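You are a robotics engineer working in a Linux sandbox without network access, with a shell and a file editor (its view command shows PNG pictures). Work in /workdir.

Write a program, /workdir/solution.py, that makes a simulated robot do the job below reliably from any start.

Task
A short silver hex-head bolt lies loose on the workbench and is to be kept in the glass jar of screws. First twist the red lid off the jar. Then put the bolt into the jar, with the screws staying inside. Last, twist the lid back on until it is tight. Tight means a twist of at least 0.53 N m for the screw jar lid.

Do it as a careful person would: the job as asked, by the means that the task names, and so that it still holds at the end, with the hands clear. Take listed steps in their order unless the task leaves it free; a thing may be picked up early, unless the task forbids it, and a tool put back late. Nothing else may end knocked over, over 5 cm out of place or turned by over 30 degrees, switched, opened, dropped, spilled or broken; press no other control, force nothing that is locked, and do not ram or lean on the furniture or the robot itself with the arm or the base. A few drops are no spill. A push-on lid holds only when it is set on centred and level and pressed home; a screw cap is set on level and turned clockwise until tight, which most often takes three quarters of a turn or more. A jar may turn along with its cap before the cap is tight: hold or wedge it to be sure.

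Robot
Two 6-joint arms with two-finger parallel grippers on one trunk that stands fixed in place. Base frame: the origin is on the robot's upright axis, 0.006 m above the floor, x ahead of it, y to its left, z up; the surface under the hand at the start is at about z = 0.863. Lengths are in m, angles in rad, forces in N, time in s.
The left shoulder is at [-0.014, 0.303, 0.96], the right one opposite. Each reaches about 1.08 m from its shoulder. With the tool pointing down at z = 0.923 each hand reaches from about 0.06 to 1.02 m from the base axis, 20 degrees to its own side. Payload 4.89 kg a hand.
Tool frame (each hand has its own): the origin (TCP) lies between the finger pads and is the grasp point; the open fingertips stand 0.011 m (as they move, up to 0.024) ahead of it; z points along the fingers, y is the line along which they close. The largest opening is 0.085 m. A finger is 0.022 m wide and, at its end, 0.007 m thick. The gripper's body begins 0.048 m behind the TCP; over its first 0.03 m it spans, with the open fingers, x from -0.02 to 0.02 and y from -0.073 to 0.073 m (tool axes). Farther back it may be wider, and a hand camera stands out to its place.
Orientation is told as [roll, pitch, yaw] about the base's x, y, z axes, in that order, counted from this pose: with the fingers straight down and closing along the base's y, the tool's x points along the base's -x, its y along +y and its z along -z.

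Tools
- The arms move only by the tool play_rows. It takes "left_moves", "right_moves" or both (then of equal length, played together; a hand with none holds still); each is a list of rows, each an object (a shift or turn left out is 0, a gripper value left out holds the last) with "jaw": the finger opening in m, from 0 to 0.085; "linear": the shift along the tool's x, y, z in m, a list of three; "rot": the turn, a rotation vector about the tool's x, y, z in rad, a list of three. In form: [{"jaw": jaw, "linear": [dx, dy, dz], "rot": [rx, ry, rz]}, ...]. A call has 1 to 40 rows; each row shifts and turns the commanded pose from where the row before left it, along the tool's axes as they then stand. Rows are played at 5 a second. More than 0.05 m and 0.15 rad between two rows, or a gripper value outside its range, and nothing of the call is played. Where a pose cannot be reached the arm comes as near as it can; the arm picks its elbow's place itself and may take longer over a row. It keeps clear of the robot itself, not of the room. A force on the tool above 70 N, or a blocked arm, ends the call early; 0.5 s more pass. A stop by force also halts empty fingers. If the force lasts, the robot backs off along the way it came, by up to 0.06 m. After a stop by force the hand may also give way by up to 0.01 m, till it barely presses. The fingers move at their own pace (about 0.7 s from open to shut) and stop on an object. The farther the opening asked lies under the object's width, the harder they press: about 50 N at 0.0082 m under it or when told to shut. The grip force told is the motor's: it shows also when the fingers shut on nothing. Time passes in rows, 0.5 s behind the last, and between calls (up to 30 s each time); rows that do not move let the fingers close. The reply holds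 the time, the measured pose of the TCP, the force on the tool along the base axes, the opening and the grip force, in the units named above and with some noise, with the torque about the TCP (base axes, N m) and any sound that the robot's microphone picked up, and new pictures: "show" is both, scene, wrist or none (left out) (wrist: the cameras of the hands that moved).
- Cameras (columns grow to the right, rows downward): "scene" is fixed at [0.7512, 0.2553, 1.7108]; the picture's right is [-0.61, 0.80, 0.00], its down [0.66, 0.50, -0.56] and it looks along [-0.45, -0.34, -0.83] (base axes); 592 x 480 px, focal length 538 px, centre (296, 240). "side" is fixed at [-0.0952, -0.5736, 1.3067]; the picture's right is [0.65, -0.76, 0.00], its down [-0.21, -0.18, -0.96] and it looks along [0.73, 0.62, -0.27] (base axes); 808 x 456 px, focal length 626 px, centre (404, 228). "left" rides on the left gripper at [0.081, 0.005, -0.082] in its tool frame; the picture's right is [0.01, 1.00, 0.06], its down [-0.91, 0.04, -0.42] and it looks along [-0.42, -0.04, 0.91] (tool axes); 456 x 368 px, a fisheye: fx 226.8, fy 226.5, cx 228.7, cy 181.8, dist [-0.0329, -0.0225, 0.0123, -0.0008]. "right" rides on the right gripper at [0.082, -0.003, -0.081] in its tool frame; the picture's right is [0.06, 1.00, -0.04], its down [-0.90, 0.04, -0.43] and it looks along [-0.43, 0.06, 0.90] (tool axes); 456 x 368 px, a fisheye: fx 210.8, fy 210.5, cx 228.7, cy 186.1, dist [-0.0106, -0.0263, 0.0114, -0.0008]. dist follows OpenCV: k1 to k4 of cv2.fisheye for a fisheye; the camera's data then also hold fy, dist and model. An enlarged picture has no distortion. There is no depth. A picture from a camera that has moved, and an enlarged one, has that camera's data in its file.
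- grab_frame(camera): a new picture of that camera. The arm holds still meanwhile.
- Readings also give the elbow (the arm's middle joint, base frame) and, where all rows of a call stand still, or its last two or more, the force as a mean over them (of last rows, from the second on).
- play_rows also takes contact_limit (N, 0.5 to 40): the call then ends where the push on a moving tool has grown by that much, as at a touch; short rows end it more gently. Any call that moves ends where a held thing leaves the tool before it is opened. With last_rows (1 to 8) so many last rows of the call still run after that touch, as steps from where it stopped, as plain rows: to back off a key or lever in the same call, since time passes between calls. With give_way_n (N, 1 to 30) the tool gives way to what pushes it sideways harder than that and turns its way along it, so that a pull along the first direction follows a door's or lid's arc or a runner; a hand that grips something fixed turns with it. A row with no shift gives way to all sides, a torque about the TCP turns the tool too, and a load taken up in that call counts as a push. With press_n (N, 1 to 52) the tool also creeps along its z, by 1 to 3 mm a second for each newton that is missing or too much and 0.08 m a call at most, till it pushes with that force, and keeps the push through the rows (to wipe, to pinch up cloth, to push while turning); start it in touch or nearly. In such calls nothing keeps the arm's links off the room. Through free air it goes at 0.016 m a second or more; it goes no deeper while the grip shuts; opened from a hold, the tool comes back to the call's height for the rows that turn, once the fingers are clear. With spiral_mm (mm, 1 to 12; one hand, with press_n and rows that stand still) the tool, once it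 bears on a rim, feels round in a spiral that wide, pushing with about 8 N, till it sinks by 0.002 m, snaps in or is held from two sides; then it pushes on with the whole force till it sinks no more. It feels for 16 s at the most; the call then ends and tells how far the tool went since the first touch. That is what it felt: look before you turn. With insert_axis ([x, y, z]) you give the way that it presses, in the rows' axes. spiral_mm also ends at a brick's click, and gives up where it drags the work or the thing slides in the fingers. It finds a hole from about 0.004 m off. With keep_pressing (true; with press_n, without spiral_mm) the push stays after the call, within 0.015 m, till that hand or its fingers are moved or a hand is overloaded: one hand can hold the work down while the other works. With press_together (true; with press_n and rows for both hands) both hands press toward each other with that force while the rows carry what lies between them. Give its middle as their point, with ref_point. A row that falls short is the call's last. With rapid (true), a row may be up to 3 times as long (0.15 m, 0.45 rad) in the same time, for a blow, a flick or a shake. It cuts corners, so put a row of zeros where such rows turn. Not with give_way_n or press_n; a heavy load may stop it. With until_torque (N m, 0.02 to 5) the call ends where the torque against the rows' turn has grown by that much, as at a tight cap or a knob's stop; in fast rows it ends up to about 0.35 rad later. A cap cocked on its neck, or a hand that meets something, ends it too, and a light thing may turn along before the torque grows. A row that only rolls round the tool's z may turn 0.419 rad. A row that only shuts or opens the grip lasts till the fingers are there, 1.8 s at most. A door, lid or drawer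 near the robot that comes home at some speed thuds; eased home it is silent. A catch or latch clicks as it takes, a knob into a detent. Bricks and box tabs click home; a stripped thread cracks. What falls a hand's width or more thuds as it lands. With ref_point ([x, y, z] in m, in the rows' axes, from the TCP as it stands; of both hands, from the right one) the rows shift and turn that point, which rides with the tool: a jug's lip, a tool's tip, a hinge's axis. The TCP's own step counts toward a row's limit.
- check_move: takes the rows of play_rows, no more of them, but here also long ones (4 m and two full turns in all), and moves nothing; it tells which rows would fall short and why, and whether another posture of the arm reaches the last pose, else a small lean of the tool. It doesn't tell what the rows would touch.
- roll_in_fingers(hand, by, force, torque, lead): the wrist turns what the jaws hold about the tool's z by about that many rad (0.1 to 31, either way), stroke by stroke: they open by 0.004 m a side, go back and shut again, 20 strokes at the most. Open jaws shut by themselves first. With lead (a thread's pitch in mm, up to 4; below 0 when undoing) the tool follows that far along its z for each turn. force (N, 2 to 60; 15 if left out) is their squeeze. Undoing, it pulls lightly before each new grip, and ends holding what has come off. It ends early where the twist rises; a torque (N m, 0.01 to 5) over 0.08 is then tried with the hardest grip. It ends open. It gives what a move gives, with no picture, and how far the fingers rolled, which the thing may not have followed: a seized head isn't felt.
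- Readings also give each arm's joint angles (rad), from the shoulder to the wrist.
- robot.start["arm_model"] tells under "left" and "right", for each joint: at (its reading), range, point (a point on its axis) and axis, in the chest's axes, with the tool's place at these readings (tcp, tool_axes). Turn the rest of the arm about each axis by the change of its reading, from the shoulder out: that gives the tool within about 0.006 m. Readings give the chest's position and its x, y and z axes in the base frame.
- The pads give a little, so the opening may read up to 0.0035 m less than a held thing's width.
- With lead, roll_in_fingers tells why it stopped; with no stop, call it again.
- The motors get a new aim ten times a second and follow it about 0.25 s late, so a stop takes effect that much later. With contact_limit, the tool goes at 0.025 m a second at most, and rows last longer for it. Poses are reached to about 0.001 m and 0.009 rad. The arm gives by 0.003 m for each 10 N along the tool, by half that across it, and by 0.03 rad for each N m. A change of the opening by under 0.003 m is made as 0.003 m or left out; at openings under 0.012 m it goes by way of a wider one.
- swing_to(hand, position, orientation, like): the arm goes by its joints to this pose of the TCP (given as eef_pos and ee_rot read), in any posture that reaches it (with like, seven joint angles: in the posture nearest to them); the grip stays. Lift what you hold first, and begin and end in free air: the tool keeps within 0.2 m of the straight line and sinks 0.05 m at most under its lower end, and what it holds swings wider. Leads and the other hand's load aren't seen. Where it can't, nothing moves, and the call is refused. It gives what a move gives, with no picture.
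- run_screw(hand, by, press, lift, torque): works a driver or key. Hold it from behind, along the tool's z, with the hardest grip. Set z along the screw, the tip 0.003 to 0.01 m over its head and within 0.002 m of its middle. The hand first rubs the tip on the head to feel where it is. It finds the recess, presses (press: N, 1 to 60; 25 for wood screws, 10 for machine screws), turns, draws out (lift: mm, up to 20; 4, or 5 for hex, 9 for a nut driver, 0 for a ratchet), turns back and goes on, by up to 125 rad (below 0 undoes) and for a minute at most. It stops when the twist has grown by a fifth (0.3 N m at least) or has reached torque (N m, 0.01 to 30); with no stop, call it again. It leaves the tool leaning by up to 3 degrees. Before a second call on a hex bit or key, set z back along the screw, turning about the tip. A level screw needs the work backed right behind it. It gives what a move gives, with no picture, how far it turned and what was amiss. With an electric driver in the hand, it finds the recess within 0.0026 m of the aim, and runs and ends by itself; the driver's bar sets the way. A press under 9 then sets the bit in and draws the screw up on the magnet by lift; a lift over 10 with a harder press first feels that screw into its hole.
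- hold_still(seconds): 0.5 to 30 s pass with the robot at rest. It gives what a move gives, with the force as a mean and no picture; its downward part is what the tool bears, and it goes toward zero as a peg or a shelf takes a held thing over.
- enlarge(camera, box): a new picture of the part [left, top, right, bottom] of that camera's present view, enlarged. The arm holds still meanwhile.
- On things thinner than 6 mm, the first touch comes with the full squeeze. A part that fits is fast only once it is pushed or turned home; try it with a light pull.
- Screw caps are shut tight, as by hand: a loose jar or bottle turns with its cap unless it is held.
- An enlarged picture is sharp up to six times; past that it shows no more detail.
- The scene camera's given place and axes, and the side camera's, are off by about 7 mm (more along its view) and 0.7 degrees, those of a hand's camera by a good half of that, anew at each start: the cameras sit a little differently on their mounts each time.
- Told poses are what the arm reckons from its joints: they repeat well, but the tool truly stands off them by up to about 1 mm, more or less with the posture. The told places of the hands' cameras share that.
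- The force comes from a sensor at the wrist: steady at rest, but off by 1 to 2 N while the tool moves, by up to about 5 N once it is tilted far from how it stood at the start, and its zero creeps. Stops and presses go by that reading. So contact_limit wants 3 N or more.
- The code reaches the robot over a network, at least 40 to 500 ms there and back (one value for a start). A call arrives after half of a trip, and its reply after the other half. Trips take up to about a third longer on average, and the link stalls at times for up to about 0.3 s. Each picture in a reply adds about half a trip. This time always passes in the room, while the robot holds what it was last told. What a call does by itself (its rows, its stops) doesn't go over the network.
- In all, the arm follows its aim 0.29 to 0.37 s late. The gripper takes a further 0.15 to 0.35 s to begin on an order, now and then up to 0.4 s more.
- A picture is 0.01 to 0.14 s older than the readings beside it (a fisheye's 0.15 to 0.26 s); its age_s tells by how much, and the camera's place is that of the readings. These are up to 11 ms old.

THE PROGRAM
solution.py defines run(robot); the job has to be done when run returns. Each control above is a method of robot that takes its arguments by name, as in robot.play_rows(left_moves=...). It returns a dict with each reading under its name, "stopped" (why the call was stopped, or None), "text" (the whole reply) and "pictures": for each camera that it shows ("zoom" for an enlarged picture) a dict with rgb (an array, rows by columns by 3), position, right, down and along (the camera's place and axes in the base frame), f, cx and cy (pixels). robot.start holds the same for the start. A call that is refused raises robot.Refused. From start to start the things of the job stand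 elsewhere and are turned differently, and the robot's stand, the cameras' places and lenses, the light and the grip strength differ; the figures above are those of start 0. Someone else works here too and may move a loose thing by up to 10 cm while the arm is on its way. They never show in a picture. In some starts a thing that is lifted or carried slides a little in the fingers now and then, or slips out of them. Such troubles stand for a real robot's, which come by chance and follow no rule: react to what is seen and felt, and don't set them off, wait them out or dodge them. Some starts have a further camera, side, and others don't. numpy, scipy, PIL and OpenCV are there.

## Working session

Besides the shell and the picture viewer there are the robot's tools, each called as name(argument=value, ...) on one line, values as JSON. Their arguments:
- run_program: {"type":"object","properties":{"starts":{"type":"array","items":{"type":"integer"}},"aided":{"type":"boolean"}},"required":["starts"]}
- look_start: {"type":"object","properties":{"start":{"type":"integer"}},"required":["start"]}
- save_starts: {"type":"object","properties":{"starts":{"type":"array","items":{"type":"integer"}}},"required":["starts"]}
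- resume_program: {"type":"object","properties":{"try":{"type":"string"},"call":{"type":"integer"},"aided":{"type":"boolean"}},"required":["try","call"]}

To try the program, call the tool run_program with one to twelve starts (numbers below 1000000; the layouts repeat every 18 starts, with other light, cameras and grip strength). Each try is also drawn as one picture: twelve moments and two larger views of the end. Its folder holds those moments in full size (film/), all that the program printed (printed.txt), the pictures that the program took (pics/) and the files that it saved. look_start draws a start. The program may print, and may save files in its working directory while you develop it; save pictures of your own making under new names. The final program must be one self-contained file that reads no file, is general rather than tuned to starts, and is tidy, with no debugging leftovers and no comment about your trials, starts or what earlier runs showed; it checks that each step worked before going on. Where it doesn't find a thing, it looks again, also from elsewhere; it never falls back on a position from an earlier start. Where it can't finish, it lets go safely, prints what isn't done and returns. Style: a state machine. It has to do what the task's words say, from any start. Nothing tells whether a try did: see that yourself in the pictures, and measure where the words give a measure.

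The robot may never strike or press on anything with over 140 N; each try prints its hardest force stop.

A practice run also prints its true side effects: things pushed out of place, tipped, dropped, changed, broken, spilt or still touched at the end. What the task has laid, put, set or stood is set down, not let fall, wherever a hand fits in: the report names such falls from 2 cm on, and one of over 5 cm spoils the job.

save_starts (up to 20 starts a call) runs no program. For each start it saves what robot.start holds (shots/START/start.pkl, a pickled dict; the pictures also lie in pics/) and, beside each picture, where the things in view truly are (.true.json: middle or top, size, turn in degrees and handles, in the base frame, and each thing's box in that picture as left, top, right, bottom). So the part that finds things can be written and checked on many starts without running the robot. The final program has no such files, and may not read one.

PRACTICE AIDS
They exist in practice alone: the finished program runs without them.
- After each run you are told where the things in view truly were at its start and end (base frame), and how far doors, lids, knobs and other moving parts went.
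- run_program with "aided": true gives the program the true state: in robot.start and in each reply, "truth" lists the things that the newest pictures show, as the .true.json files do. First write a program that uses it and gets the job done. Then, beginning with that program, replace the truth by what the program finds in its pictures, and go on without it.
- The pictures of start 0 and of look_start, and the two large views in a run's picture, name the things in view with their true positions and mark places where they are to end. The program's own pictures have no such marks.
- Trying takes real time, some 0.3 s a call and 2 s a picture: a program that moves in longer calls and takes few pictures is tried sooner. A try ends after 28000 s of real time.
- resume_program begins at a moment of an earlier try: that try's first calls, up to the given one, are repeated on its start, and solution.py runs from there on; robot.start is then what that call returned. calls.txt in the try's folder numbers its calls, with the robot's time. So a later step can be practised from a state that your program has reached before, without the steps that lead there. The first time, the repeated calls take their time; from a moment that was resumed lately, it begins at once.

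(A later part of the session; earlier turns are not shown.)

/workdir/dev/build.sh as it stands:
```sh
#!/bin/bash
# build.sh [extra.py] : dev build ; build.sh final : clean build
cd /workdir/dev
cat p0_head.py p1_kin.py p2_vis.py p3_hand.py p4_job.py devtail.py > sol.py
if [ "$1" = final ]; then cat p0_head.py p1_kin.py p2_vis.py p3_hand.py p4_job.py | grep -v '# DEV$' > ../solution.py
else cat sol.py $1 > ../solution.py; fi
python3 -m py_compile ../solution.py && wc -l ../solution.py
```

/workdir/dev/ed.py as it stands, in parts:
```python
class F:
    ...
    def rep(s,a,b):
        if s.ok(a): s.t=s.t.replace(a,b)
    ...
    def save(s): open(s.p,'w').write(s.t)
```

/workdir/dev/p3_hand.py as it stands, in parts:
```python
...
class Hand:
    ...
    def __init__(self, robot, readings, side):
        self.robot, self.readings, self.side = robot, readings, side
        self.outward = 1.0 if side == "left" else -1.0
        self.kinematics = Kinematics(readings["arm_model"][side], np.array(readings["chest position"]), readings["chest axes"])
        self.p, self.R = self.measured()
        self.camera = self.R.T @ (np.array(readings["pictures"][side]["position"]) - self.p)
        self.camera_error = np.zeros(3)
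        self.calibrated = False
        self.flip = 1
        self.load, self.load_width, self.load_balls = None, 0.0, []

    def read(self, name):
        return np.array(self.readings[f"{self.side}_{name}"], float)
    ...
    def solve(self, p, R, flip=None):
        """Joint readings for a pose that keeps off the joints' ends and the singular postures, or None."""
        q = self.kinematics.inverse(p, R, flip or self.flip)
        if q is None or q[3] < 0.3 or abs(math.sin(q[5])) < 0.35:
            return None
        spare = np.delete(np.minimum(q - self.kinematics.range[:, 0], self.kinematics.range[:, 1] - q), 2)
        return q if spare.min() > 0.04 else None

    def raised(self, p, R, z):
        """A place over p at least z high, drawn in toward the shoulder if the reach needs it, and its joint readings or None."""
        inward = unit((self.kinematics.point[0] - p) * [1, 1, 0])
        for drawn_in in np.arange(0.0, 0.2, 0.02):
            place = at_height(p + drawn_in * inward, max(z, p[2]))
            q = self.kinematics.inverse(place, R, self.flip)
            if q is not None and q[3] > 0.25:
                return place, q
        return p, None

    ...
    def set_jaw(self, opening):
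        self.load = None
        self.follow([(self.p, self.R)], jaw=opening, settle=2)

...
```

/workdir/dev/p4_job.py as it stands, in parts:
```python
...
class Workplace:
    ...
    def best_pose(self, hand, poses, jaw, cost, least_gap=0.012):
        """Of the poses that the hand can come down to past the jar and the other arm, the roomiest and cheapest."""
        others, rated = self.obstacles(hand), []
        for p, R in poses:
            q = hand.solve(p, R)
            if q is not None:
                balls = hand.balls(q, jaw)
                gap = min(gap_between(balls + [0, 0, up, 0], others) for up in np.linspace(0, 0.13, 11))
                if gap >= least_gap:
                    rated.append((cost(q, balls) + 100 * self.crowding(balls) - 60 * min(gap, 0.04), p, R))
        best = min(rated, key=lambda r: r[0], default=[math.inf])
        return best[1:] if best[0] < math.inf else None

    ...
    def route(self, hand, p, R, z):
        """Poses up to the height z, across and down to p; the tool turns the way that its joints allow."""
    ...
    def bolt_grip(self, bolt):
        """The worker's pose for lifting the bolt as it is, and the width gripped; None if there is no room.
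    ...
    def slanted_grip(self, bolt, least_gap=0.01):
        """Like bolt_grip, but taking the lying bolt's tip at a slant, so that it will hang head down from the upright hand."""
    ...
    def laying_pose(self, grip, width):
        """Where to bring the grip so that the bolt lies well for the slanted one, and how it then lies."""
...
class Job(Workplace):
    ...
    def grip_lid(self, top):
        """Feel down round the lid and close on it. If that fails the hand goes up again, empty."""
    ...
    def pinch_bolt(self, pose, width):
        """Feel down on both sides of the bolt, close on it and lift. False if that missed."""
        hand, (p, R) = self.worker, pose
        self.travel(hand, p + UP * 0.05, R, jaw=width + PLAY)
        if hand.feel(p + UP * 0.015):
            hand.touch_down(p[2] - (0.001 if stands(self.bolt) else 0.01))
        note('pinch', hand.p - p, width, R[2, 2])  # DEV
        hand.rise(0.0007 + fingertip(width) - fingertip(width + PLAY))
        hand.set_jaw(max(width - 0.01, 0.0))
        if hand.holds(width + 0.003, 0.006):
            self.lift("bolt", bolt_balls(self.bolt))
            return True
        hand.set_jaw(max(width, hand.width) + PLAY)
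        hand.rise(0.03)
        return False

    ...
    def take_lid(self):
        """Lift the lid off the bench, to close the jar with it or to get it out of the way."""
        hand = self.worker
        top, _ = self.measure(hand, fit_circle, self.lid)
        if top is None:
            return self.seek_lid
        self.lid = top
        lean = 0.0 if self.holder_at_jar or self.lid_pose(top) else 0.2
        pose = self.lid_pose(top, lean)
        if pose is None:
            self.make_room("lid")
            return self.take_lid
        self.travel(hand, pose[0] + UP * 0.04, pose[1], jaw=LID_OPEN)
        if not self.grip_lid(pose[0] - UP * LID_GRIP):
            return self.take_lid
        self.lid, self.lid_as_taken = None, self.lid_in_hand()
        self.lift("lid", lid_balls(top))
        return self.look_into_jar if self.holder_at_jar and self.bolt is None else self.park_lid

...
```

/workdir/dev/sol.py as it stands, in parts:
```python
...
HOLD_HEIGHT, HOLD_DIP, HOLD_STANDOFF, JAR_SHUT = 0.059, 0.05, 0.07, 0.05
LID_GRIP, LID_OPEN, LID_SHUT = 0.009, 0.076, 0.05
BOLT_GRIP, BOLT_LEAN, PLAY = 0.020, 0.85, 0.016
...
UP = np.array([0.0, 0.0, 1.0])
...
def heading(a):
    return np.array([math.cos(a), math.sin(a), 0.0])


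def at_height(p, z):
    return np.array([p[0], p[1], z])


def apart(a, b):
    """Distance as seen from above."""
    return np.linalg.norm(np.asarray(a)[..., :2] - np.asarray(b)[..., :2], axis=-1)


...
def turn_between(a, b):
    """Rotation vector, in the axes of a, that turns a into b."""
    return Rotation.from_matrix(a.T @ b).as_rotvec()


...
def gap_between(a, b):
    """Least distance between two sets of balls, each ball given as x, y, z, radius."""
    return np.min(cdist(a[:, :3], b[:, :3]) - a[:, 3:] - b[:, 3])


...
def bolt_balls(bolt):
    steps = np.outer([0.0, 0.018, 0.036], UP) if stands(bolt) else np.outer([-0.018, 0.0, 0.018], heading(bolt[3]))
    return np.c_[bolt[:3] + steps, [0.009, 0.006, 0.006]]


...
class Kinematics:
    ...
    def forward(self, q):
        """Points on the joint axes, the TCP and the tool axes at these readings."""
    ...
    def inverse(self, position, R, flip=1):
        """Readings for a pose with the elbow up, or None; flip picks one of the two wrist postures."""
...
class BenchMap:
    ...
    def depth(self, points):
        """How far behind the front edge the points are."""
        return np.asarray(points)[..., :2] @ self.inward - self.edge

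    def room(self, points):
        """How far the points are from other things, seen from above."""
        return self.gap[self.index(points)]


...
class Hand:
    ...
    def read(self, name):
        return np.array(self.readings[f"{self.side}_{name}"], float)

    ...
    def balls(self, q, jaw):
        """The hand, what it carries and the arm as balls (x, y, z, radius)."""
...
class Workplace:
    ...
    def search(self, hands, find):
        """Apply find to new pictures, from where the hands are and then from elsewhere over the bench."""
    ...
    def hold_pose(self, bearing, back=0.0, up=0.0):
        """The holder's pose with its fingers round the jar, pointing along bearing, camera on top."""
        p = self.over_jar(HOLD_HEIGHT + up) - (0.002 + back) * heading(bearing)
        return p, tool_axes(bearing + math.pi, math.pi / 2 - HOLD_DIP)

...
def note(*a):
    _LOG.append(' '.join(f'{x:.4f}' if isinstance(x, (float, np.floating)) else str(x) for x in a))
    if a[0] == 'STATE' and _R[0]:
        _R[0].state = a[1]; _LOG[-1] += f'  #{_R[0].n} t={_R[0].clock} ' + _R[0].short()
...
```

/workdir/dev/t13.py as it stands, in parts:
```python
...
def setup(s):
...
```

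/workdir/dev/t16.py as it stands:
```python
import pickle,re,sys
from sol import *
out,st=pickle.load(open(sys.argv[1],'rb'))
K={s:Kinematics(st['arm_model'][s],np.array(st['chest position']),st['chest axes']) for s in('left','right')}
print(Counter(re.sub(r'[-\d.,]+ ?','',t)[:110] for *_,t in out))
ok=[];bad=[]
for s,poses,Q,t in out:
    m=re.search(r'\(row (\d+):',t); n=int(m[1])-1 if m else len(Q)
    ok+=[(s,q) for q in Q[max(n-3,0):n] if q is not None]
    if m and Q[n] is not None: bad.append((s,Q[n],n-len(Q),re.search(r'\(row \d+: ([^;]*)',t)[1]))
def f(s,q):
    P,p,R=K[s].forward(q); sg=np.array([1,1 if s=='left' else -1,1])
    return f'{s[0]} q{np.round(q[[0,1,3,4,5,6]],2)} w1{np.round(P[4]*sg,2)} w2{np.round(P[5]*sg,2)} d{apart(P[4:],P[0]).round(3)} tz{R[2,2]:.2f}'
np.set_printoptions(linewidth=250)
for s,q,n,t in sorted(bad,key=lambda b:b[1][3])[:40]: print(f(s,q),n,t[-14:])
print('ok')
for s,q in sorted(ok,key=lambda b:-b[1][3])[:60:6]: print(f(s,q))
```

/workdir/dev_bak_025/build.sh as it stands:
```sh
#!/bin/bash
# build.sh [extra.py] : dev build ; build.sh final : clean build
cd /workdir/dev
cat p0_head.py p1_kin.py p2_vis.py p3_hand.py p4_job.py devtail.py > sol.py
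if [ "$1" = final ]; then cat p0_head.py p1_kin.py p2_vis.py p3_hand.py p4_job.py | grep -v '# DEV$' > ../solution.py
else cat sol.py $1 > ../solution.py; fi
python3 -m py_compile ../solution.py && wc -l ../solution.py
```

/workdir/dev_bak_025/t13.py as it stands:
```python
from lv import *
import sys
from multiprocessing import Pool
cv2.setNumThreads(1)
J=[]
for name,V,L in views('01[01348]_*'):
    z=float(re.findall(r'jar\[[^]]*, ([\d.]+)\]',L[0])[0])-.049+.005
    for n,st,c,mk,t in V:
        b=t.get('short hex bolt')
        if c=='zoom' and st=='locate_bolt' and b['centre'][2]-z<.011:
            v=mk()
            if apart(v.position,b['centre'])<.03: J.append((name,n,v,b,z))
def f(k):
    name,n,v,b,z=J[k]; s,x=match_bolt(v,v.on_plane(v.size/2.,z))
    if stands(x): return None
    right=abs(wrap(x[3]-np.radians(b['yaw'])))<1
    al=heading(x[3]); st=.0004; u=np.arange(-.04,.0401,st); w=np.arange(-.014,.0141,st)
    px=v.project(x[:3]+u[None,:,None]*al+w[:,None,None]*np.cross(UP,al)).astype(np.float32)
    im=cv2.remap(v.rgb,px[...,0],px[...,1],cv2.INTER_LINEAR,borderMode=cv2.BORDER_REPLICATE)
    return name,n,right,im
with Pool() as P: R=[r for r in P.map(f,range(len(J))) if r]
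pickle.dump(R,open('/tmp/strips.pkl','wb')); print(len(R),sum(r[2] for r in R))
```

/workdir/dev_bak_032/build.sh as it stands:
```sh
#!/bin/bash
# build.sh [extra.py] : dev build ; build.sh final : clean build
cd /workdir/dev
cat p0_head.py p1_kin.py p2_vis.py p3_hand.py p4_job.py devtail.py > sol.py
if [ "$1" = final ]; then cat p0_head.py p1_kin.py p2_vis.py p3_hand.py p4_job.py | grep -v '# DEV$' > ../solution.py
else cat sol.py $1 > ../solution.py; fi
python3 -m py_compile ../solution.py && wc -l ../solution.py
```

```bash
cd /workdir/dev && cat >> t16.py <<'E'
print('-----')
class H(Hand):
    def __init__(s,side): s.kinematics=K[side]; s.camera=np.array([.081,0,-.082]); s.load=None
HH={s:H(s) for s in K}
def g(s,q):
    B=HH[s].balls(q,.085); hand,wr,fore,el,up=B[:18],B[18:21],B[21:30],B[30:33],B[33:]
    G=cdist(hand[:,:3],up[:,:3])-hand[:,3:]-up[:,3]
    return np.array([G.min(),gap_between(hand,fore[:-2]),*np.unravel_index(G.argmin(),G.shape)])
for s,q,n,t in sorted(bad,key=lambda b:b[1][3])[:13]: print(g(s,q).round(3),q[[3,4,5,6]].round(2))
O=np.array([[*g(s,q),*q[[3,4,5,6]]] for s,q in ok])
print(O[np.argsort(O[:,0])][:8].round(3)); print(O[np.argsort(O[:,1])][:8].round(3))
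E
python3 t16.py ../runs/036_start2/probe.pkl | sed -n '/-----/,$p'
```

```text
-----
[0.121 0.12  6.    2.   ] [2.05 0.86 1.02 1.13]
[ 0.163  0.122 14.     1.   ] [2.16 1.02 0.75 1.24]
[ 0.063  0.12  12.     1.   ] [2.24 0.88 1.04 1.04]
[0.01  0.126 6.    0.   ] [2.38 1.17 1.18 0.37]
[-0.011  0.121  8.     1.   ] [2.4  0.9  1.13 0.43]
[ 0.017  0.128 12.     0.   ] [2.41 1.31 1.27 0.48]
[-0.004  0.121  8.     1.   ] [2.42 0.91 1.07 0.51]
[-0.008  0.121 14.     1.   ] [2.42 0.89 1.07 0.5 ]
[-0.033  0.115 14.     1.   ] [2.44 0.67 1.14 0.42]
[0.006 0.12  8.    1.   ] [2.45 0.89 0.98 0.62]
[ 0.012  0.126 14.     0.   ] [2.45 1.15 1.01 0.58]
[ 0.025  0.127 16.     0.   ] [2.76 1.54 0.79 1.04]
[0.096 0.063 5.    2.   ] [2.78 3.42 1.26 2.85]
[[ 0.002  0.109 12.     2.     2.243  0.523  1.137  0.419]
 [ 0.012  0.126  6.     0.     2.36   1.136  1.178  0.373]
 [ 0.014  0.126  6.     0.     2.338  1.104  1.178  0.373]
 [ 0.017  0.127  1.     0.     2.676  1.93   1.571 -0.096]
 [ 0.017  0.125 14.     0.     2.43   1.115  1.013  0.58 ]
 [ 0.017  0.128 12.     0.     2.388  1.279  1.265  0.479]
 [ 0.018  0.125  6.     0.     2.316  1.073  1.178  0.373]
 [ 0.019  0.128 12.     0.     2.364  1.248  1.265  0.479]]
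[[ 0.052  0.042  5.     2.     2.792  3.903  1.754 -2.978]
 [ 0.078  0.042  5.     2.     2.718  3.843  1.368  2.96 ]
 [ 0.059  0.043  5.     2.     2.775  3.876  1.804 -2.932]
 [ 0.097  0.044  5.     2.     2.662  3.809  1.386  2.977]
 [ 0.085  0.045  5.     2.     2.715  3.783  1.368  2.96 ]
 [ 0.069  0.045  5.     2.     2.751  3.847  1.836 -2.9  ]
 [ 0.06   0.045  5.     2.     2.788  3.831  1.754 -2.978]
 [ 0.073  0.045  5.     2.     2.738  3.837  1.839 -2.898]]
```

```bash
cd /workdir/dev && sed -n 60,100p t13.py; cat > t17.py <<'E'
import re
src=open('t13.py').read().split('def bolt_run')[0]; exec(src)
for s in range(18):
    j=setup(s); h=j.holder; out=[]
    for off in ((0,0),(HOLD_STANDOFF,0),(HOLD_STANDOFF,.19)):
        q=h.kinematics.inverse(*j.hold_pose(j.bearing,*off),-1); P=h.kinematics.forward(q)[0]; B=h.balls(q,.085)
        out.append(f'q3 {q[3]:.2f} d {apart(P[6],P[0]):.2f} g {gap_between(B[:18],B[-7:]):.3f}')
    print(s,h.side,round(j.bearing,2),' | '.join(out))
E
./build.sh; python3 t17.py
```

```text
    for kind,n in (('near',N),('bylid',N)):
        k=0
        while k<n:
            j=copy.deepcopy(j0); a=rng.uniform(0,6.28)
            p={'near':j.jar+heading(a)*rng.uniform(.043,.13),'moved':j.bolt[:3]+heading(a)*rng.uniform(.04,.1),'lid':j.lid+heading(a)*rng.uniform(.04,.1),'bylid':j.lid+heading(a)*rng.uniform(.04,.11)}[kind]
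            if j.map.depth(p)<.025 or j.map.room(p)<.035: continue
            if kind=='lid':
                if apart(p,j.jar)<.07: continue
                j.lid=p
            else:
                j.bolt=np.array([*p[:2],j.bolt[2],rng.uniform(-3.14,3.14) if rng.random()<.8 else np.nan]); B=bolt_balls(j.bolt)
                if apart(B,j.jar).min()<.043 or apart(B,j.lid).min()<.04: continue
            k+=1; d=(p-j.jar)[:2]; info=(round(float(d@heading(j.bearing)[:2]),3),round(float(d@heading(j.bearing+1.57)[:2]),3))
            out.append((kind,s,info,*(lid_run if kind=='lid' else bolt_run)(j)))
    return out
N=int(sys.argv[1])
with Pool() as P: O=sum(P.map(one,range(int(sys.argv[2]) if len(sys.argv)>2 else 18),1),[])
print('true:',[(o[1],o[2]) for o in O if o[0]=='true'])
for kind in ('true','near','moved','lid','bylid'):
    X=[o for o in O if o[0]==kind]
    if X: print(kind,sum(o[3] for o in X),'/',len(X),'cpu',round(max(o[5] for o in X),1),dict(Counter(o[4] for o in X if o[3])))
    for m in set(o[4] for o in X if not o[3]): print('   ',m,[(o[1],o[2]) for o in X if o[4]==m][:10])
1572 ../solution.py
0 right 0.0 q3 2.41 d 0.38 g 0.152 | q3 2.53 d 0.33 g 0.106 | q3 2.25 d 0.33 g 0.144
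1 right -0.15 q3 2.59 d 0.29 g 0.074 | q3 2.63 d 0.25 g 0.056 | q3 2.30 d 0.25 g 0.117
2 right 0.4 q3 2.10 d 0.50 g 0.245 | q3 2.25 d 0.44 g 0.201 | q3 2.01 d 0.44 g 0.218
3 right 0.4 q3 2.30 d 0.44 g 0.187 | q3 2.46 d 0.37 g 0.131 | q3 2.19 d 0.37 g 0.165
4 right 0.4 q3 2.37 d 0.41 g 0.165 | q3 2.54 d 0.35 g 0.101 | q3 2.25 d 0.35 g 0.143
5 right 0.4 q3 2.09 d 0.51 g 0.248 | q3 2.26 d 0.45 g 0.201 | q3 2.02 d 0.45 g 0.216
6 right 0.4 q3 2.01 d 0.54 g 0.266 | q3 2.19 d 0.47 g 0.220 | q3 1.95 d 0.47 g 0.233
7 right 0.4 q3 1.74 d 0.62 g 0.311 | q3 1.93 d 0.56 g 0.283 | q3 1.72 d 0.56 g 0.277
8 right 0.1 q3 2.51 d 0.33 g 0.109 | q3 2.58 d 0.29 g 0.083 | q3 2.27 d 0.29 g 0.131
9 right 0.4 q3 2.35 d 0.43 g 0.174 | q3 2.55 d 0.36 g 0.100 | q3 2.26 d 0.36 g 0.139
10 right 0.4 q3 2.35 d 0.41 g 0.169 | q3 2.50 d 0.35 g 0.112 | q3 2.20 d 0.35 g 0.156
11 right -0.05 q3 2.46 d 0.35 g 0.130 | q3 2.54 d 0.31 g 0.099 | q3 2.24 d 0.31 g 0.145
12 right -0.35 q3 2.42 d 0.34 g 0.148 | q3 2.45 d 0.31 g 0.137 | q3 2.19 d 0.31 g 0.167
13 right 0.25 q3 2.46 d 0.39 g 0.129 | q3 2.65 d 0.32 g 0.051 | q3 2.32 d 0.32 g 0.109
14 right 0.4 q3 2.11 d 0.50 g 0.241 | q3 2.27 d 0.44 g 0.194 | q3 2.02 d 0.44 g 0.214
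15 right 0.35 q3 2.39 d 0.41 g 0.156 | q3 2.56 d 0.34 g 0.089 | q3 2.25 d 0.34 g 0.139
16 right 0.55 q3 2.38 d 0.42 g 0.159 | q3 2.57 d 0.35 g 0.083 | q3 2.26 d 0.35 g 0.134
17 right 0.15 q3 2.40 d 0.39 g 0.151 | q3 2.54 d 0.33 g 0.096 | q3 2.24 d 0.33 g 0.144
```

```bash
cd /workdir/dev && cat >> t16.py <<'E'
print('=====')
def d(s,q):
    P,p,R=K[s].forward(q); return round(float(np.linalg.norm(p-P[1])),3), round(float(np.linalg.norm(p-.05*R[:,2]-P[1])),3),round(float(apart(p,P[0])),3)
print([d(s,q) for s,q,n,t in bad if q[3]<2.775])
print(sorted(d(s,q) for s,q in ok if q[3]<2.74)[:40:3])
E
python3 t16.py ../runs/036_start2/probe.pkl | sed -n '/=====/,$p'; python3 - <<'E'
import glob,re
ed=[]
for f in glob.glob('/workdir/runs/02[5]_*/log.txt')+glob.glob('/workdir/runs/03[02]_*/log.txt'):
    m=re.search(r'survey .* (left|right) ([\d.]+) \[ ?([-\d.]+) +([-\d.]+)',open(f).read())
    if m:
        e,a,b=map(float,m.groups()[1:]); ed.append((round(e-(0.06*a+0.42*b),2),round(e-(0.06*a-0.42*b),2)))
print(sorted(set(ed)))
E
```

```text
=====
[(0.134, 0.156, 0.248), (0.115, 0.128, 0.239), (0.127, 0.134, 0.252), (0.242, 0.269, 0.267), (0.141, 0.139, 0.269), (0.283, 0.292, 0.327), (0.176, 0.197, 0.258), (0.191, 0.162, 0.315), (0.125, 0.131, 0.251), (0.122, 0.117, 0.241), (0.149, 0.154, 0.274), (0.137, 0.158, 0.238)]
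[(0.135, 0.159, 0.248), (0.139, 0.165, 0.238), (0.15, 0.158, 0.274), (0.163, 0.186, 0.239), (0.168, 0.176, 0.269), (0.171, 0.172, 0.268), (0.172, 0.191, 0.252), (0.174, 0.178, 0.279), (0.176, 0.168, 0.276), (0.178, 0.172, 0.257), (0.18, 0.169, 0.276), (0.181, 0.181, 0.279), (0.182, 0.208, 0.23), (0.185, 0.178, 0.223)]
[(0.29, 0.38), (0.32, 0.3), (0.33, 0.27), (0.33, 0.39), (0.33, 0.42), (0.34, 0.27), (0.34, 0.34), (0.34, 0.39), (0.34, 0.43), (0.35, 0.27), (0.35, 0.28), (0.35, 0.29), (0.35, 0.3), (0.35, 0.39), (0.35, 0.43), (0.35, 0.44), (0.36, 0.35), (0.37, 0.3), (0.37, 0.31), (0.37, 0.32), (0.37, 0.34), (0.38, 0.33), (0.38, 0.38), (0.39, 0.34), (0.39, 0.39), (0.4, 0.35), (0.4, 0.39), (0.41, 0.33)]
```

```bash
cd /workdir/dev && cat ed.py && cat > edit.py <<'E'
from ed import F
f=F('p3_hand.py')
f.rep('''        self.load, self.load_width, self.load_balls = None, 0.0, []
''','''        self.load, self.load_width, self.load_balls = None, 0.0, []
        self.missed = []  # poses at which a grip came to nothing
''')
f.rep('''        """Joint readings for a pose that keeps off the joints' ends and the singular postures, or None."""''',
'''        """Joint readings for a pose that keeps off the joints' ends, the singular postures and the shoulder, or None."""''')
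f.rep('''        if q is None or q[3] < 0.3 or abs''','''        if q is None or not 0.3 < q[3] < 2.73 or abs''')
f.rep('''    def raised(self, p, R, z):''','''    def keeps_missing(self, p, R):
        return sum(np.linalg.norm(p - p1) < 0.03 and np.linalg.norm(turn_between(R, R1)) < 0.25 for p1, R1 in self.missed) > 1

    def raised(self, p, R, z):''')
f.save()
f=F('p4_job.py')
f.rep('''            if q is not None:
                balls = hand.balls(q, jaw)''','''            if q is not None and not hand.keeps_missing(p, R):
                balls = hand.balls(q, jaw)''')
f.rep('''        hand.set_jaw(max(width, hand.width) + PLAY)
''','''        hand.missed.append(pose)
        hand.set_jaw(max(width, hand.width) + PLAY)
''')
f.rep('''        if not self.grip_lid(pose[0] - UP * LID_GRIP):
            return self.take_lid''','''        if not self.grip_lid(pose[0] - UP * LID_GRIP):
            hand.missed.append(pose)
            return self.take_lid''')
f.save()
E
python3 edit.py; cat > e9.py <<'E'

class dev_job(Job):
    def locate_bolt(self):
        h = self.worker; k = h.kinematics; rng = np.random.default_rng(1); bolt0 = self.bolt.copy(); n = bad = 0
        def check(kind, pose, b):
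            nonlocal n, bad
            p, R = pose
            poses = self.route(h, p + UP * 0.06, R, self.bench + 0.30)
            if not poses or any(k.inverse(*x) is None for x in poses): return
            poses = poses[(len(poses) - 1) % 3::3] + [(p + UP * z, R) for z in (0.04, 0.02, 0.0, -0.003)]
            part = [(h.p, h.R)] + poses
            rows = [{"linear": (A.T @ (p1 - p0)).tolist(), "rot": turn_between(A, B).tolist()} for (p0, A), (p1, B) in zip(part, part[1:])]
            t = self.robot.check_move(**{f"{h.side}_moves": rows})['text']; n += 1
            if 'every row' not in t:
                bad += 1; note('!SHORT', kind, np.round(b[:2] - self.jar[:2], 3), round(R[2, 2], 2), k.inverse(p, R).round(2), len(rows), t[26:150])
        h.set_jaw(0.026)
        while n < 130:
            c = self.jar + (at_height(bolt0, self.bench) - self.jar) * np.clip(rng.uniform(-0.3, 1.2), 0, 1) + heading(rng.uniform(0, 7)) * 0.14 * math.sqrt(rng.random())
            b = np.array([*c[:2], bolt0[2], rng.uniform(-3.14, 3.14)]); B = bolt_balls(b)
            if self.map.depth(c) < .015 or self.map.room(c) < .03 or apart(B, self.jar).min() < .043 or apart(B, self.lid).min() < .04: continue
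            self.bolt = b
            g = self.slanted_grip(b)
            if g: check('slant', g[0], b); continue
            g = self.bolt_grip(b)
            if not g: continue
            check('grip', g[0], b)
            if rng.random() < 0.3:
                pose, laid = self.laying_pose(*g); check('lay', pose, laid); check('slant2', self.slanted_grip(laid)[0], laid)
        print('checked', n, 'short', bad)
        return None
E
./build.sh e9.py
```

```text
class F:
    def __init__(s,p): s.p=p; s.t=open(p).read()
    def ok(s,a):
        if s.t.count(a)!=1: print('EDIT FAILED',s.t.count(a),repr(a[:90]))
        return s.t.count(a)==1
    def rep(s,a,b):
        if s.ok(a): s.t=s.t.replace(a,b)
    def span(s,a,b,new):
        if s.ok(a): i=s.t.index(a); j=s.t.index(b,i+1); s.t=s.t[:i]+new+s.t[j:]
    def save(s): open(s.p,'w').write(s.t)
1608 ../solution.py
```

run_program(starts=[9,0,1,8,12,13], aided=true)

```text
start 9: the program ran to its end; ended at 137 s after 189 calls; force stops 0; side effects: screw jar is still touched; picture: runs/037_start9/film.png
truly, at the start (base frame, m): screw jar middle [0.595, -0.142, 0.91], turned 152.0 degrees; short hex bolt middle [0.415, 0.299, 0.869], turned 176.0 degrees; screw jar lid middle [0.595, -0.142, 0.955], turned 152.0 degrees; steel nail middle [0.694, 0.382, 0.924], slid to 0.0 (shut 0.0, open 0.021); copper nail middle [0.686, 0.452, 0.924], slid to 0.0 (shut 0.0, open 0.021); cordless screwdriver bit middle [0.833, -0.323, 1.026], turned to -0.0 degrees (shut 0.0, open 360.0); nailing block middle [0.69, 0.417, 0.886], turned 96.0 degrees; cork sanding block middle [0.703, -0.265, 0.877], turned 16.0 degrees; pine block middle [0.732, -0.162, 0.881], turned 1.0 degrees; joiner mallet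 middle [0.847, 0.123, 0.889], turned -179.0 degrees; beech block middle [0.713, 0.017, 0.881], turned 10.0 degrees; cross-pein hammer middle [0.839, 0.267, 0.873], turned -171.0 degrees; oak block middle [0.711, -0.07, 0.881], turned 9.0 degrees
truly, at the end (base frame, m): screw jar middle [0.576, -0.166, 0.91], turned 152.0 degrees; short hex bolt middle [0.415, 0.299, 0.869], turned 176.0 degrees; pine block middle [0.732, -0.162, 0.881], turned 1.0 degrees; cork sanding block middle [0.703, -0.265, 0.877], turned 16.0 degrees; oak block middle [0.711, -0.07, 0.881], turned 9.0 degrees; beech block middle [0.713, 0.017, 0.881], turned 10.0 degrees; screw jar lid middle [0.569, 0.095, 0.869], turned 142.0 degrees; cordless screwdriver bit middle [0.833, -0.323, 1.026], turned to -0.0 degrees (shut 0.0, open 360.0); joiner mallet middle [0.847, 0.123, 0.889], turned -179.0 degrees; wooden smoothing plane middle [0.784, -0.458, 0.916], turned 101.0 degrees; wide bench chisel middle [0.935, -0.039, 0.874], turned 9.0 degrees; medium bench chisel middle [0.94, -0.089, 0.874], turned 6.0 degrees; cabinet rasp middle [0.921, -0.233, 0.874], turned 8.0 degrees; narrow bench chisel middle [0.946, -0.139, 0.874], turned 3.0 degrees; panel pins box middle [1.005, -0.069, 1.236], turned -80.0 degrees; washers box middle [0.99, 0.042, 1.236], turned -84.0 degrees
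truly, parts that move: steel nail slides from 0 (shut) to 21 (open) mm: 0 at the start, 0 to 0 on the way, 0 at the end; copper nail slides from 0 (shut) to 21 (open) mm: 0 at the start, 0 to 0 on the way, 0 at the end; cordless screwdriver bit turns from 0 (shut) to 360 (open) degrees: -0 at the start, -0 to -0 on the way, -0 at the end; cordless screwdriver trigger slides from 0 (shut) to 8 (open) mm: -0 at the start, -0 to -0 on the way, -0 at the end
checked 130 short 0
Done: the bolt is in the jar and the lid is tight.

start 0: the program ran to its end; ended at 143 s after 187 calls; force stops 0; side effects: screw jar is still touched; picture: runs/037_start0/film.png
truly, at the start (base frame, m): screw jar middle [0.507, -0.188, 0.912], turned -164.0 degrees; short hex bolt middle [0.499, 0.186, 0.871], turned 39.0 degrees; screw jar lid middle [0.507, -0.188, 0.957], turned -164.0 degrees; cordless screwdriver bit middle [0.73, -0.43, 1.028], turned to -0.0 degrees (shut 0.0, open 360.0); pine block middle [0.646, -0.259, 0.883], turned -6.0 degrees; cork sanding block middle [0.606, -0.359, 0.879], turned 10.0 degrees; oak block middle [0.657, -0.169, 0.883], turned 2.0 degrees; beech block middle [0.646, -0.079, 0.883], turned 4.0 degrees
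truly, at the end (base frame, m): screw jar middle [0.507, -0.189, 0.912], turned -165.0 degrees; short hex bolt middle [0.499, 0.186, 0.871], turned 39.0 degrees; oak block middle [0.657, -0.169, 0.883], turned 2.0 degrees; pine block middle [0.646, -0.259, 0.883], turned -6.0 degrees; beech block middle [0.646, -0.079, 0.883], turned 4.0 degrees; cork sanding block middle [0.606, -0.359, 0.879], turned 10.0 degrees; screw jar lid middle [0.568, 0.033, 0.871], turned 175.0 degrees; joiner mallet middle [0.791, 0.012, 0.891], turned 175.0 degrees; joiner bench bit drawer middle [0.63, -0.042, 0.677], slid to 0.0 (shut 0.0, open 0.336); cordless screwdriver bit middle [0.73, -0.43, 1.028], turned to -0.0 degrees (shut 0.0, open 360.0); wide bench chisel middle [0.861, -0.159, 0.876], turned 3.0 degrees; cross-pein hammer middle [0.798, 0.156, 0.875], turned -177.0 degrees; medium bench chisel middle [0.861, -0.209, 0.876], turned 0.0 degrees; cabinet rasp middle [0.826, -0.35, 0.876], turned 2.0 degrees; narrow bench chisel middle [0.861, -0.259, 0.876], turned -3.0 degrees; wooden smoothing plane middle [0.666, -0.559, 0.918], turned 95.0 degrees
truly, parts that move: cordless screwdriver bit turns from 0 (shut) to 360 (open) degrees: -0 at the start, -0 to -0 on the way, -0 at the end; cordless screwdriver trigger slides from 0 (shut) to 8 (open) mm: -0 at the start, -0 to -0 on the way, -0 at the end; joiner bench bit drawer slides from 0 (shut) to 336 (open) mm: 0 at the start, 0 to 0 on the way, 0 at the end; steel nail slides from 0 (shut) to 21 (open) mm: 0 at the start, 0 to 0 on the way, 0 at the end; copper nail slides from 0 (shut) to 21 (open) mm: 0 at the start, 0 to 0 on the way, 0 at the end; joiner bench fixings drawer slides from 0 (shut) to 336 (open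) mm: 0 at the start, 0 to 0 on the way, 0 at the end
checked 130 short 0
Done: the bolt is in the jar and the lid is tight.

start 1: the program ran to its end; ended at 216 s after 210 calls; force stops 0; side effects: screw jar is still touched; picture: runs/037_start1/film.png
truly, at the start (base frame, m): screw jar middle [0.42, -0.247, 0.925], turned 34.0 degrees; short hex bolt middle [0.459, 0.03, 0.884], turned 51.0 degrees; screw jar lid middle [0.42, -0.247, 0.97], turned 34.0 degrees; cordless screwdriver bit middle [0.663, -0.482, 1.041], turned to -0.0 degrees (shut 0.0, open 360.0); cork sanding block middle [0.546, -0.4, 0.892], turned 5.0 degrees; wooden smoothing plane middle [0.588, -0.605, 0.931], turned 90.0 degrees; pine block middle [0.595, -0.304, 0.896], turned -11.0 degrees; cordless drill bit middle [0.621, -0.751, 1.041], turned to 0.0 degrees (shut 0.0, open 360.0); beech block middle [0.611, -0.125, 0.896], turned -1.0 degrees; oak block middle [0.603, -0.215, 0.896], turned -3.0 degrees
truly, at the end (base frame, m): screw jar middle [0.415, -0.253, 0.931], turned 94.0 degrees; short hex bolt middle [0.459, 0.03, 0.884], turned 51.0 degrees; screw jar lid middle [0.476, -0.14, 0.884], turned -180.0 degrees; pine block middle [0.595, -0.304, 0.896], turned -11.0 degrees; oak block middle [0.603, -0.215, 0.896], turned -3.0 degrees; cork sanding block middle [0.546, -0.4, 0.892], turned 5.0 degrees; beech block middle [0.611, -0.125, 0.896], turned -1.0 degrees; joiner mallet middle [0.764, -0.047, 0.904], turned 170.0 degrees; cordless screwdriver bit middle [0.663, -0.482, 1.041], turned to -0.0 degrees (shut 0.0, open 360.0); wooden smoothing plane middle [0.588, -0.605, 0.931], turned 90.0 degrees; wide bench chisel middle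 [0.818, -0.223, 0.889], turned -3.0 degrees; medium bench chisel middle [0.814, -0.273, 0.889], turned -5.0 degrees; narrow bench chisel middle [0.809, -0.324, 0.889], turned -8.0 degrees; cabinet rasp middle [0.766, -0.411, 0.889], turned -3.0 degrees; cross-pein hammer middle [0.783, 0.095, 0.888], turned 178.0 degrees
truly, parts that move: cordless screwdriver bit turns from 0 (shut) to 360 (open) degrees: -0 at the start, -0 to -0 on the way, -0 at the end; cordless drill bit turns from 0 (shut) to 360 (open) degrees: 0 at the start, 0 to 0 on the way, 0 at the end; copper nail slides from 0 (shut) to 21 (open) mm: 0 at the start, 0 to 0 on the way, 0 at the end; steel nail slides from 0 (shut) to 21 (open) mm: 0 at the start, 0 to 0 on the way, 0 at the end; joiner bench fixings drawer slides from 0 (shut) to 336 (open) mm: 0 at the start, 0 to 0 on the way, 0 at the end; joiner bench bit drawer slides from 0 (shut) to 336 (open) mm: 0 at the start, 0 to 0 on the way, 0 at the end
checked 130 short 0
Done: the bolt is in the jar and the lid is tight.

start 8: the program ran to its end; ended at 188 s after 185 calls; force stops 0; side effects: screw jar is still touched; picture: runs/037_start8/film.png
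truly, at the start (base frame, m): screw jar middle [0.399, -0.143, 0.918], turned 90.0 degrees; short hex bolt middle [0.488, -0.045, 0.877], turned 70.0 degrees; screw jar lid middle [0.399, -0.143, 0.963], turned 90.0 degrees; cordless screwdriver bit middle [0.684, -0.433, 1.034], turned to -0.0 degrees (shut 0.0, open 360.0); cork sanding block middle [0.562, -0.359, 0.885], turned 9.0 degrees; pine block middle [0.592, -0.257, 0.889], turned 4.0 degrees; oak block middle [0.588, -0.168, 0.889], turned 2.0 degrees; beech block middle [0.61, -0.08, 0.889], turned 2.0 degrees; wooden smoothing plane middle [0.617, -0.56, 0.924], turned 94.0 degrees; joiner mallet middle [0.757, 0.008, 0.896], turned 174.0 degrees; steel nail middle [0.639, 0.284, 0.931], slid to 0.0 (shut 0.0, open 0.021)
truly, at the end (base frame, m): screw jar middle [0.399, -0.143, 0.918], turned 89.0 degrees; short hex bolt middle [0.488, -0.045, 0.877], turned 70.0 degrees; screw jar lid middle [0.439, -0.256, 0.876], turned 49.0 degrees; oak block middle [0.588, -0.168, 0.889], turned 2.0 degrees; beech block middle [0.61, -0.08, 0.889], turned 2.0 degrees; pine block middle [0.592, -0.257, 0.889], turned 4.0 degrees; cork sanding block middle [0.562, -0.359, 0.885], turned 9.0 degrees; joiner mallet middle [0.757, 0.008, 0.896], turned 174.0 degrees; cross-pein hammer middle [0.767, 0.151, 0.881], turned -178.0 degrees; cordless screwdriver bit middle [0.684, -0.433, 1.034], turned to -0.0 degrees (shut 0.0, open 360.0); steel nail middle [0.639, 0.284, 0.931], slid to 0.0 (shut 0.0, open 0.021)
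truly, parts that move: cordless screwdriver bit turns from 0 (shut) to 360 (open) degrees: -0 at the start, -0 to -0 on the way, -0 at the end; steel nail slides from 0 (shut) to 21 (open) mm: 0 at the start, 0 to 0 on the way, 0 at the end; joiner bench bit drawer slides from 0 (shut) to 336 (open) mm: 0 at the start, 0 to 0 on the way, 0 at the end; joiner bench fixings drawer slides from 0 (shut) to 336 (open) mm: 0 at the start, 0 to 0 on the way, 0 at the end
checked 132 short 0
Done: the bolt is in the jar and the lid is tight.

start 12: the program ran to its end; ended at 134 s after 185 calls; force stops 0; side effects: screw jar is still touched; picture: runs/037_start12/film.png
truly, at the start (base frame, m): screw jar middle [0.484, -0.305, 0.911], turned 177.0 degrees; short hex bolt middle [0.592, 0.239, 0.87], turned -109.0 degrees; screw jar lid middle [0.484, -0.305, 0.956], turned 177.0 degrees; cork sanding block middle [0.675, -0.431, 0.878], turned 6.0 degrees; cordless screwdriver bit middle [0.794, -0.511, 1.027], turned to -0.0 degrees (shut 0.0, open 360.0)
truly, at the end (base frame, m): screw jar middle [0.467, -0.258, 0.911], turned 177.0 degrees; short hex bolt middle [0.592, 0.239, 0.87], turned -109.0 degrees; screw jar lid middle [0.551, -0.176, 0.87], turned 27.0 degrees; oak block middle [0.729, -0.244, 0.882], turned -3.0 degrees; pine block middle [0.723, -0.334, 0.882], turned -10.0 degrees; cork sanding block middle [0.675, -0.431, 0.878], turned 6.0 degrees; beech block middle [0.736, -0.155, 0.882], turned 0.0 degrees; joiner bench bit drawer middle [0.614, -0.063, 0.676], slid to 0.0 (shut 0.0, open 0.336); joiner mallet middle [0.887, -0.074, 0.89], turned 171.0 degrees
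truly, parts that move: cordless screwdriver bit turns from 0 (shut) to 360 (open) degrees: -0 at the start, -0 to -0 on the way, -0 at the end; joiner bench fixings drawer slides from 0 (shut) to 336 (open) mm: 0 at the start, 0 to 0 on the way, 0 at the end; joiner bench bit drawer slides from 0 (shut) to 336 (open) mm: 0 at the start, 0 to 0 on the way, 0 at the end; steel nail slides from 0 (shut) to 21 (open) mm: 0 at the start, 0 to 0 on the way, 0 at the end
checked 130 short 1
Done: the bolt is in the jar and the lid is tight.

start 13: the program ran to its end; ended at 144 s after 189 calls; force stops 0; side effects: screw jar is still touched; picture: runs/037_start13/film.png
truly, at the start (base frame, m): screw jar middle [0.619, -0.341, 0.918], turned 129.0 degrees; short hex bolt middle [0.534, 0.265, 0.877], turned -81.0 degrees; screw jar lid middle [0.619, -0.341, 0.963], turned 129.0 degrees
truly, at the end (base frame, m): screw jar middle [0.546, -0.211, 0.918], turned 128.0 degrees; short hex bolt middle [0.534, 0.265, 0.877], turned -81.0 degrees; screw jar lid middle [0.6, -0.112, 0.876], turned -6.0 degrees; oak block middle [0.8, -0.252, 0.889], turned 1.0 degrees; beech block middle [0.8, -0.162, 0.889], turned 4.0 degrees; pine block middle [0.8, -0.342, 0.889], turned -6.0 degrees; joiner bench bit drawer middle [0.673, -0.056, 0.682], slid to 0.0 (shut 0.0, open 0.336); cork sanding block middle [0.76, -0.442, 0.885], turned 10.0 degrees; joiner mallet middle [0.945, -0.071, 0.896], turned 175.0 degrees; cross-pein hammer middle [0.953, 0.072, 0.881], turned -177.0 degrees
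truly, parts that move: cordless screwdriver bit turns from 0 (shut) to 360 (open) degrees: -0 at the start, -0 to -0 on the way, -0 at the end; joiner bench bit drawer slides from 0 (shut) to 336 (open) mm: 0 at the start, 0 to 0 on the way, 0 at the end
checked 132 short 0
Done: the bolt is in the jar and the lid is tight.
```

```bash
cd /workdir && grep SHORT runs/037_start12/log.txt; ./lg 37 1 v | sed -n '/STATE hold_jar/,/STATE locate/p' | sed -E 's/ bolt\[[^]]*\][^ ]* / /' | cut -c1-200
```

```text
!SHORT grip [-0.027 -0.111] -1.0000 [0.97 1.07 0.   0.59 1.66 1.57 0.74] 10 : row 6, 7, 8, 9, 10 (row 6: the arm would meet the other arm; short by 0.11 m and 0.0 rad; another posture of the arm reach
STATE hold_jar  #18 t=31.1 J[.42,-.247,.925]y34t0  lid[.42,-.247,.97]y34t0
  .19 32.5 l n3 [.3599,.2998,1.2059] q6 -.047 w.085 g.0 f[.0,-.4,-.8] tz-.01 J[.42,-.247,.925]y34t0  lid[.42,-.247,.97]y34t0
  .20 38.0 r n0 [.3488,-.237,1.1257] q6 .054 w.085 g.1 f[2.2,-.9,-3.1] tz.04 J[.42,-.247,.925]y34t0  lid[.42,-.247,.97]y34t0
  .21 39.1 r n1 [.349,-.2367,1.1252] q6 .054 w.085 g.0 f[1.7,-1.0,-3.2] tz.07 J[.42,-.247,.925]y34t0  lid[.42,-.247,.97]y34t0
bearing -.1500 [ .71  -.463  .     2.3    .194 -2.433  .054]
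  .24 41.3 r n4 [.3487,-.2372,1.0354] q6 .052 w.085 g.0 f[1.8,-1.6,-3.1] tz.15 J[.42,-.247,.925]y34t0  lid[.42,-.247,.97]y34t0
  .25 47.1 r n25 [.349,-.2364,.9354] q6 .054 w.085 g.1 f[1.9,-1.6,-3.2] tz.18 J[.42,-.247,.925]y34t0  lid[.42,-.247,.97]y34t0
side [ .4242 -.2476  .9784] [ .0002 -.0004  .0039]
  .27 51.9 r n18 [.4181,-.2474,.9355] q6 .031 w.085 g.2 f[2.1,-.9,-3.4] tz.06 J[.42,-.247,.925]y34t0  lid[.42,-.247,.97]y34t0
  .28 53.9 r n3 [.4189,-.247,.9353] q6 .031 w.0694 g57.7 f[2.4,-1.7,-2.5] tz.17 J[.42,-.247,.925]y34t0  lid[.42,-.247,.97]y34t0
STATE unscrew  #28 t=53.9 J[.42,-.247,.925]y34t0  lid[.42,-.247,.97]y34t0
  .29 59.3 l n22 [.3408,-.2813,1.0982] q6 -1.785 w.085 g.1 f[.0,.0,-.3] tz.0 J[.42,-.247,.925]y34t0  lid[.42,-.247,.97]y34t0
measured fit_circle [ .425  -.2463  .9784]
  .32 64.9 l n20 [.5066,-.2716,1.0979] q6 .483 w.085 g.1 f[-.1,-.3,-.1] tz-.01 J[.42,-.247,.925]y34t0  lid[.42,-.247,.97]y34t0
measured fit_circle [ .4159 -.2449  .9784]
  .35 68.8 l n12 [.4544,-.1684,1.0981] q6 1.833 w.085 g.0 f[-.1,-.8,-.3] tz.0 J[.42,-.247,.925]y34t0  lid[.42,-.247,.97]y34t0
measured fit_circle [ .4172 -.2508  .9784]
calibrated [ .4202 -.2472 -.0047 -.0008] [-.0001  .      .0001  .0001 -.     -.0001]
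  .38 77.6 l n36 [.4198,-.247,1.0166] q6 -2.765 w.0764 g.0 f[.0,.3,.4] tz.02 J[.42,-.247,.925]y34t0  lid[.42,-.247,.97]y34t0
  .39 79.0 l n3 [.4199,-.247,1.018] q6 -2.765 w.0764 g.1 f[.3,.1,.1] tz.01 J[.42,-.247,.925]y34t0  lid[.42,-.247,.97]y34t0
  .40 81.5 l n8 [.4199,-.2472,.9872] q6 -2.765 w.0764 g.0 f[.0,-.4,.1] tz.0 J[.42,-.247,.925]y34t0  lid[.42,-.247,.97]y34t0
  .41 83.5 l n3 [.4201,-.2472,.9874] q6 -2.768 w.0612 g55.0 f[-.5,.2,1.7] tz.0 J[.42,-.247,.925]y34t0  lid[.42,-.247,.97]y34t0
  .42 86.3 l n10 [.4199,-.2468,.9876] q6 -2.482 w.0612 g55.3 f[.1,-.3,2.4] tz-.33 J[.42,-.247,.925]y35t0  lid[.42,-.247,.97]y51t0
  .43 94.9 l n39 [.4199,-.2469,.9908] q6 2.918 w.0612 g54.7 f[.0,-.4,-.3] tz-.01 J[.42,-.247,.925]y34t0  lid[.42,-.247,.973]y0t0
  .44 97.2 l n7 [.42,-.2471,1.0161] q6 2.916 w.0612 g.0 f[.0,-.3,-.4] tz-.01 J[.42,-.247,.925]y34t0  lid[.42,-.247,.999]y0t0
  .45 99.0 l n3 [.42,-.2471,1.016] q6 2.916 w.0764 g.1 f[.2,-.3,-.7] tz-.01 J[.42,-.247,.925]y34t0  lid[.42,-.247,.973]y0t0
  .46 100.4 l n3 [.4202,-.2473,1.0559] q6 2.916 w.0764 g.1 f[.1,-.5,-.2] tz-.01 J[.42,-.247,.925]y34t0  lid[.42,-.247,.973]y0t0
STATE unscrew  #46 t=100.4 J[.42,-.247,.925]y34t0  lid[.42,-.247,.973]y0t0
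  .47 102.3 l n5 [.3737,-.1756,1.0982] q6 2.972 w.0764 g.0 f[.0,-.5,-.2] tz.0 J[.42,-.247,.925]y34t0  lid[.42,-.247,.973]y0t0
measured fit_circle [ .4204 -.2474  .9784]
  .50 111.9 l n40 [.4178,-.2439,1.0585] q6 -2.501 w.0764 g.1 f[-.3,.3,.1] tz.0 J[.42,-.247,.925]y34t0  lid[.42,-.247,.973]y0t0
  .51 113.8 l n5 [.4202,-.2476,1.018] q6 -2.772 w.0764 g.0 f[.3,-.4,.3] tz.01 J[.42,-.247,.925]y34t0  lid[.42,-.247,.973]y0t0
  .52 116.2 l n8 [.4202,-.2473,.9868] q6 -2.772 w.0764 g.1 f[.2,-.3,.4] tz.0 J[.42,-.247,.925]y34t0  lid[.42,-.247,.973]y0t0
  .53 118.2 l n3 [.4202,-.2473,.9871] q6 -2.77 w.0605 g52.7 f[.0,-.2,1.3] tz-.01 J[.42,-.247,.925]y34t0  lid[.42,-.247,.973]y0t0
  .54 121.0 l n10 [.4203,-.2463,.9874] q6 -2.539 w.0601 g50.0 f[.0,4.8,1.2] tz-2.2 J[.418,-.245,.925]y40t0  lid[.418,-.245,.973]y8t0
  .55 126.1 l n39 [.4154,-.2411,.9933] q6 .126 w.053 g22.0 f[-.6,1.1,-.5] tz.01 stopped in row 19 (left hand): the held thing left the tool; the commanded pose is now the measured one J[.416,-.252,.93
  !EXTRA #55 {} stopped in row 19 (left hand): the held thing left the tool; the commanded pose is now the measured one
  .56 127.4 l n7 [.4156,-.2412,.994] q6 .124 w.0526 g21.1 f[-.1,-.3,-.3] tz-.02 TOUCH3 J[.416,-.252,.932]y93t24  lid[.434,-.259,.976]y63t24
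  .57 129.2 l n3 [.4157,-.2412,.9939] q6 .124 w.0768 g.0 f[.1,-.2,-.3] tz-.02 J[.416,-.252,.932]y93t24  lid[.434,-.259,.975]y63t24
  .58 130.6 l n3 [.4158,-.2409,1.0336] q6 .124 w.0768 g.0 f[.1,.0,-.8] tz-.01 J[.416,-.252,.932]y93t24  lid[.434,-.259,.975]y63t24
STATE unscrew  #58 t=130.6 J[.416,-.252,.932]y93t24  lid[.434,-.259,.975]y63t24
  .59 132.7 l n6 [.5033,-.2731,1.0974] q6 .489 w.0768 g.2 f[-.2,.0,-.3] tz.0 J[.416,-.252,.932]y93t24  lid[.435,-.259,.976]y63t24
  .60 134.2 l n3 [.5016,-.2723,1.0988] q6 .49 w.0768 g.1 f[-.1,-.6,-.3] tz-.02 J[.416,-.252,.932]y93t24  lid[.434,-.259,.976]y63t24
measured fit_circle [ .4325 -.2579  .9784]
  .63 136.7 l n5 [.5179,-.2533,1.0991] q6 .808 w.0768 g.1 f[.0,-.4,-.2] tz.01 J[.416,-.252,.932]y93t24  lid[.435,-.258,.976]y63t24
measured fit_circle [ .4324 -.2578  .9784]
  .66 144.1 l n29 [.4323,-.258,1.0179] q6 -2.775 w.0768 g.0 f[.1,-.2,.3] tz-.01 J[.416,-.252,.932]y93t24  lid[.434,-.259,.976]y63t24
  .67 146.5 l n8 [.432,-.2576,.9864] q6 -2.775 w.0768 g.0 f[.0,-.1,.4] tz.02 J[.416,-.252,.932]y93t24  lid[.434,-.259,.976]y63t24
  .68 148.5 l n3 [.4321,-.2576,.9867] q6 -2.775 w.062 g57.6 f[.2,-.1,1.4] tz.02 J[.416,-.252,.932]y93t24  lid[.434,-.259,.976]y63t24
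  .69 151.3 l n10 [.433,-.2575,.9889] q6 -2.477 w.062 g57.7 f[2.6,-1.7,4.3] tz-.04 J[.415,-.252,.932]y94t23  lid[.435,-.258,.978]y80t23
  .70 159.9 l n39 [.432,-.2573,.9899] q6 2.911 w.0612 g57.7 f[-1.3,1.8,1.1] tz.0 J[.416,-.253,.931]y94t22  lid[.434,-.26,.981]y27t20
  .71 162.2 l n7 [.4324,-.2575,1.0158] q6 2.911 w.0612 g57.8 f[.0,-.1,-.4] tz-.01 J[.416,-.253,.931]y94t22  lid[.434,-.26,1.007]y27t20
STATE park_lid  #71 t=162.2 J[.416,-.253,.931]y94t22  lid[.434,-.26,1.007]y27t20
  .72 170.6 l n37 [.4718,-.1437,.9253] q6 -.997 w.0608 g55.1 f[.1,-.2,.1] tz.01 J[.416,-.253,.931]y94t22  lid[.473,-.141,.918]y177t21
  .73 175.0 l n24 [.4721,-.1439,.9018] q6 -.997 w.0608 g55.0 f[.1,-.5,.9] tz.0 TOUCH19 J[.416,-.253,.931]y94t22  lid[.473,-.141,.894]y177t21
  .74 177.0 l n3 [.4721,-.1439,.9019] q6 -.997 w.0764 g.1 f[-.1,-.4,.3] tz.0 J[.416,-.253,.931]y94t22  lid[.476,-.14,.884]y-180t0
  .75 178.4 l n3 [.472,-.1436,.9415] q6 -.997 w.0764 g.0 f[-.2,-.1,-.8] tz-.02 J[.416,-.253,.931]y94t22  lid[.476,-.14,.884]y-180t0
STATE look_into_jar  #75 t=178.4 J[.416,-.253,.931]y94t22  lid[.476,-.14,.884]y-180t0
  .76 183.4 l n20 [.4949,-.1988,1.0826] q6 1.484 w.0764 g.0 f[.1,-.2,-.5] tz-.02 J[.415,-.253,.931]y94t22  lid[.476,-.14,.884]y-180t0
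  .77 184.8 l n3 [.4952,-.1996,1.0815] q6 1.48 w.0764 g.0 f[.1,-.4,-.4] tz.0 J[.415,-.253,.931]y94t22  lid[.476,-.14,.884]y-180t0
measured fit_circle [ .4256 -.2551  .9614]
STATE locate_bolt  #79 t=184.8 J[.415,-.253,.931]y94t22  lid[.476,-.14,.884]y-180t0
```

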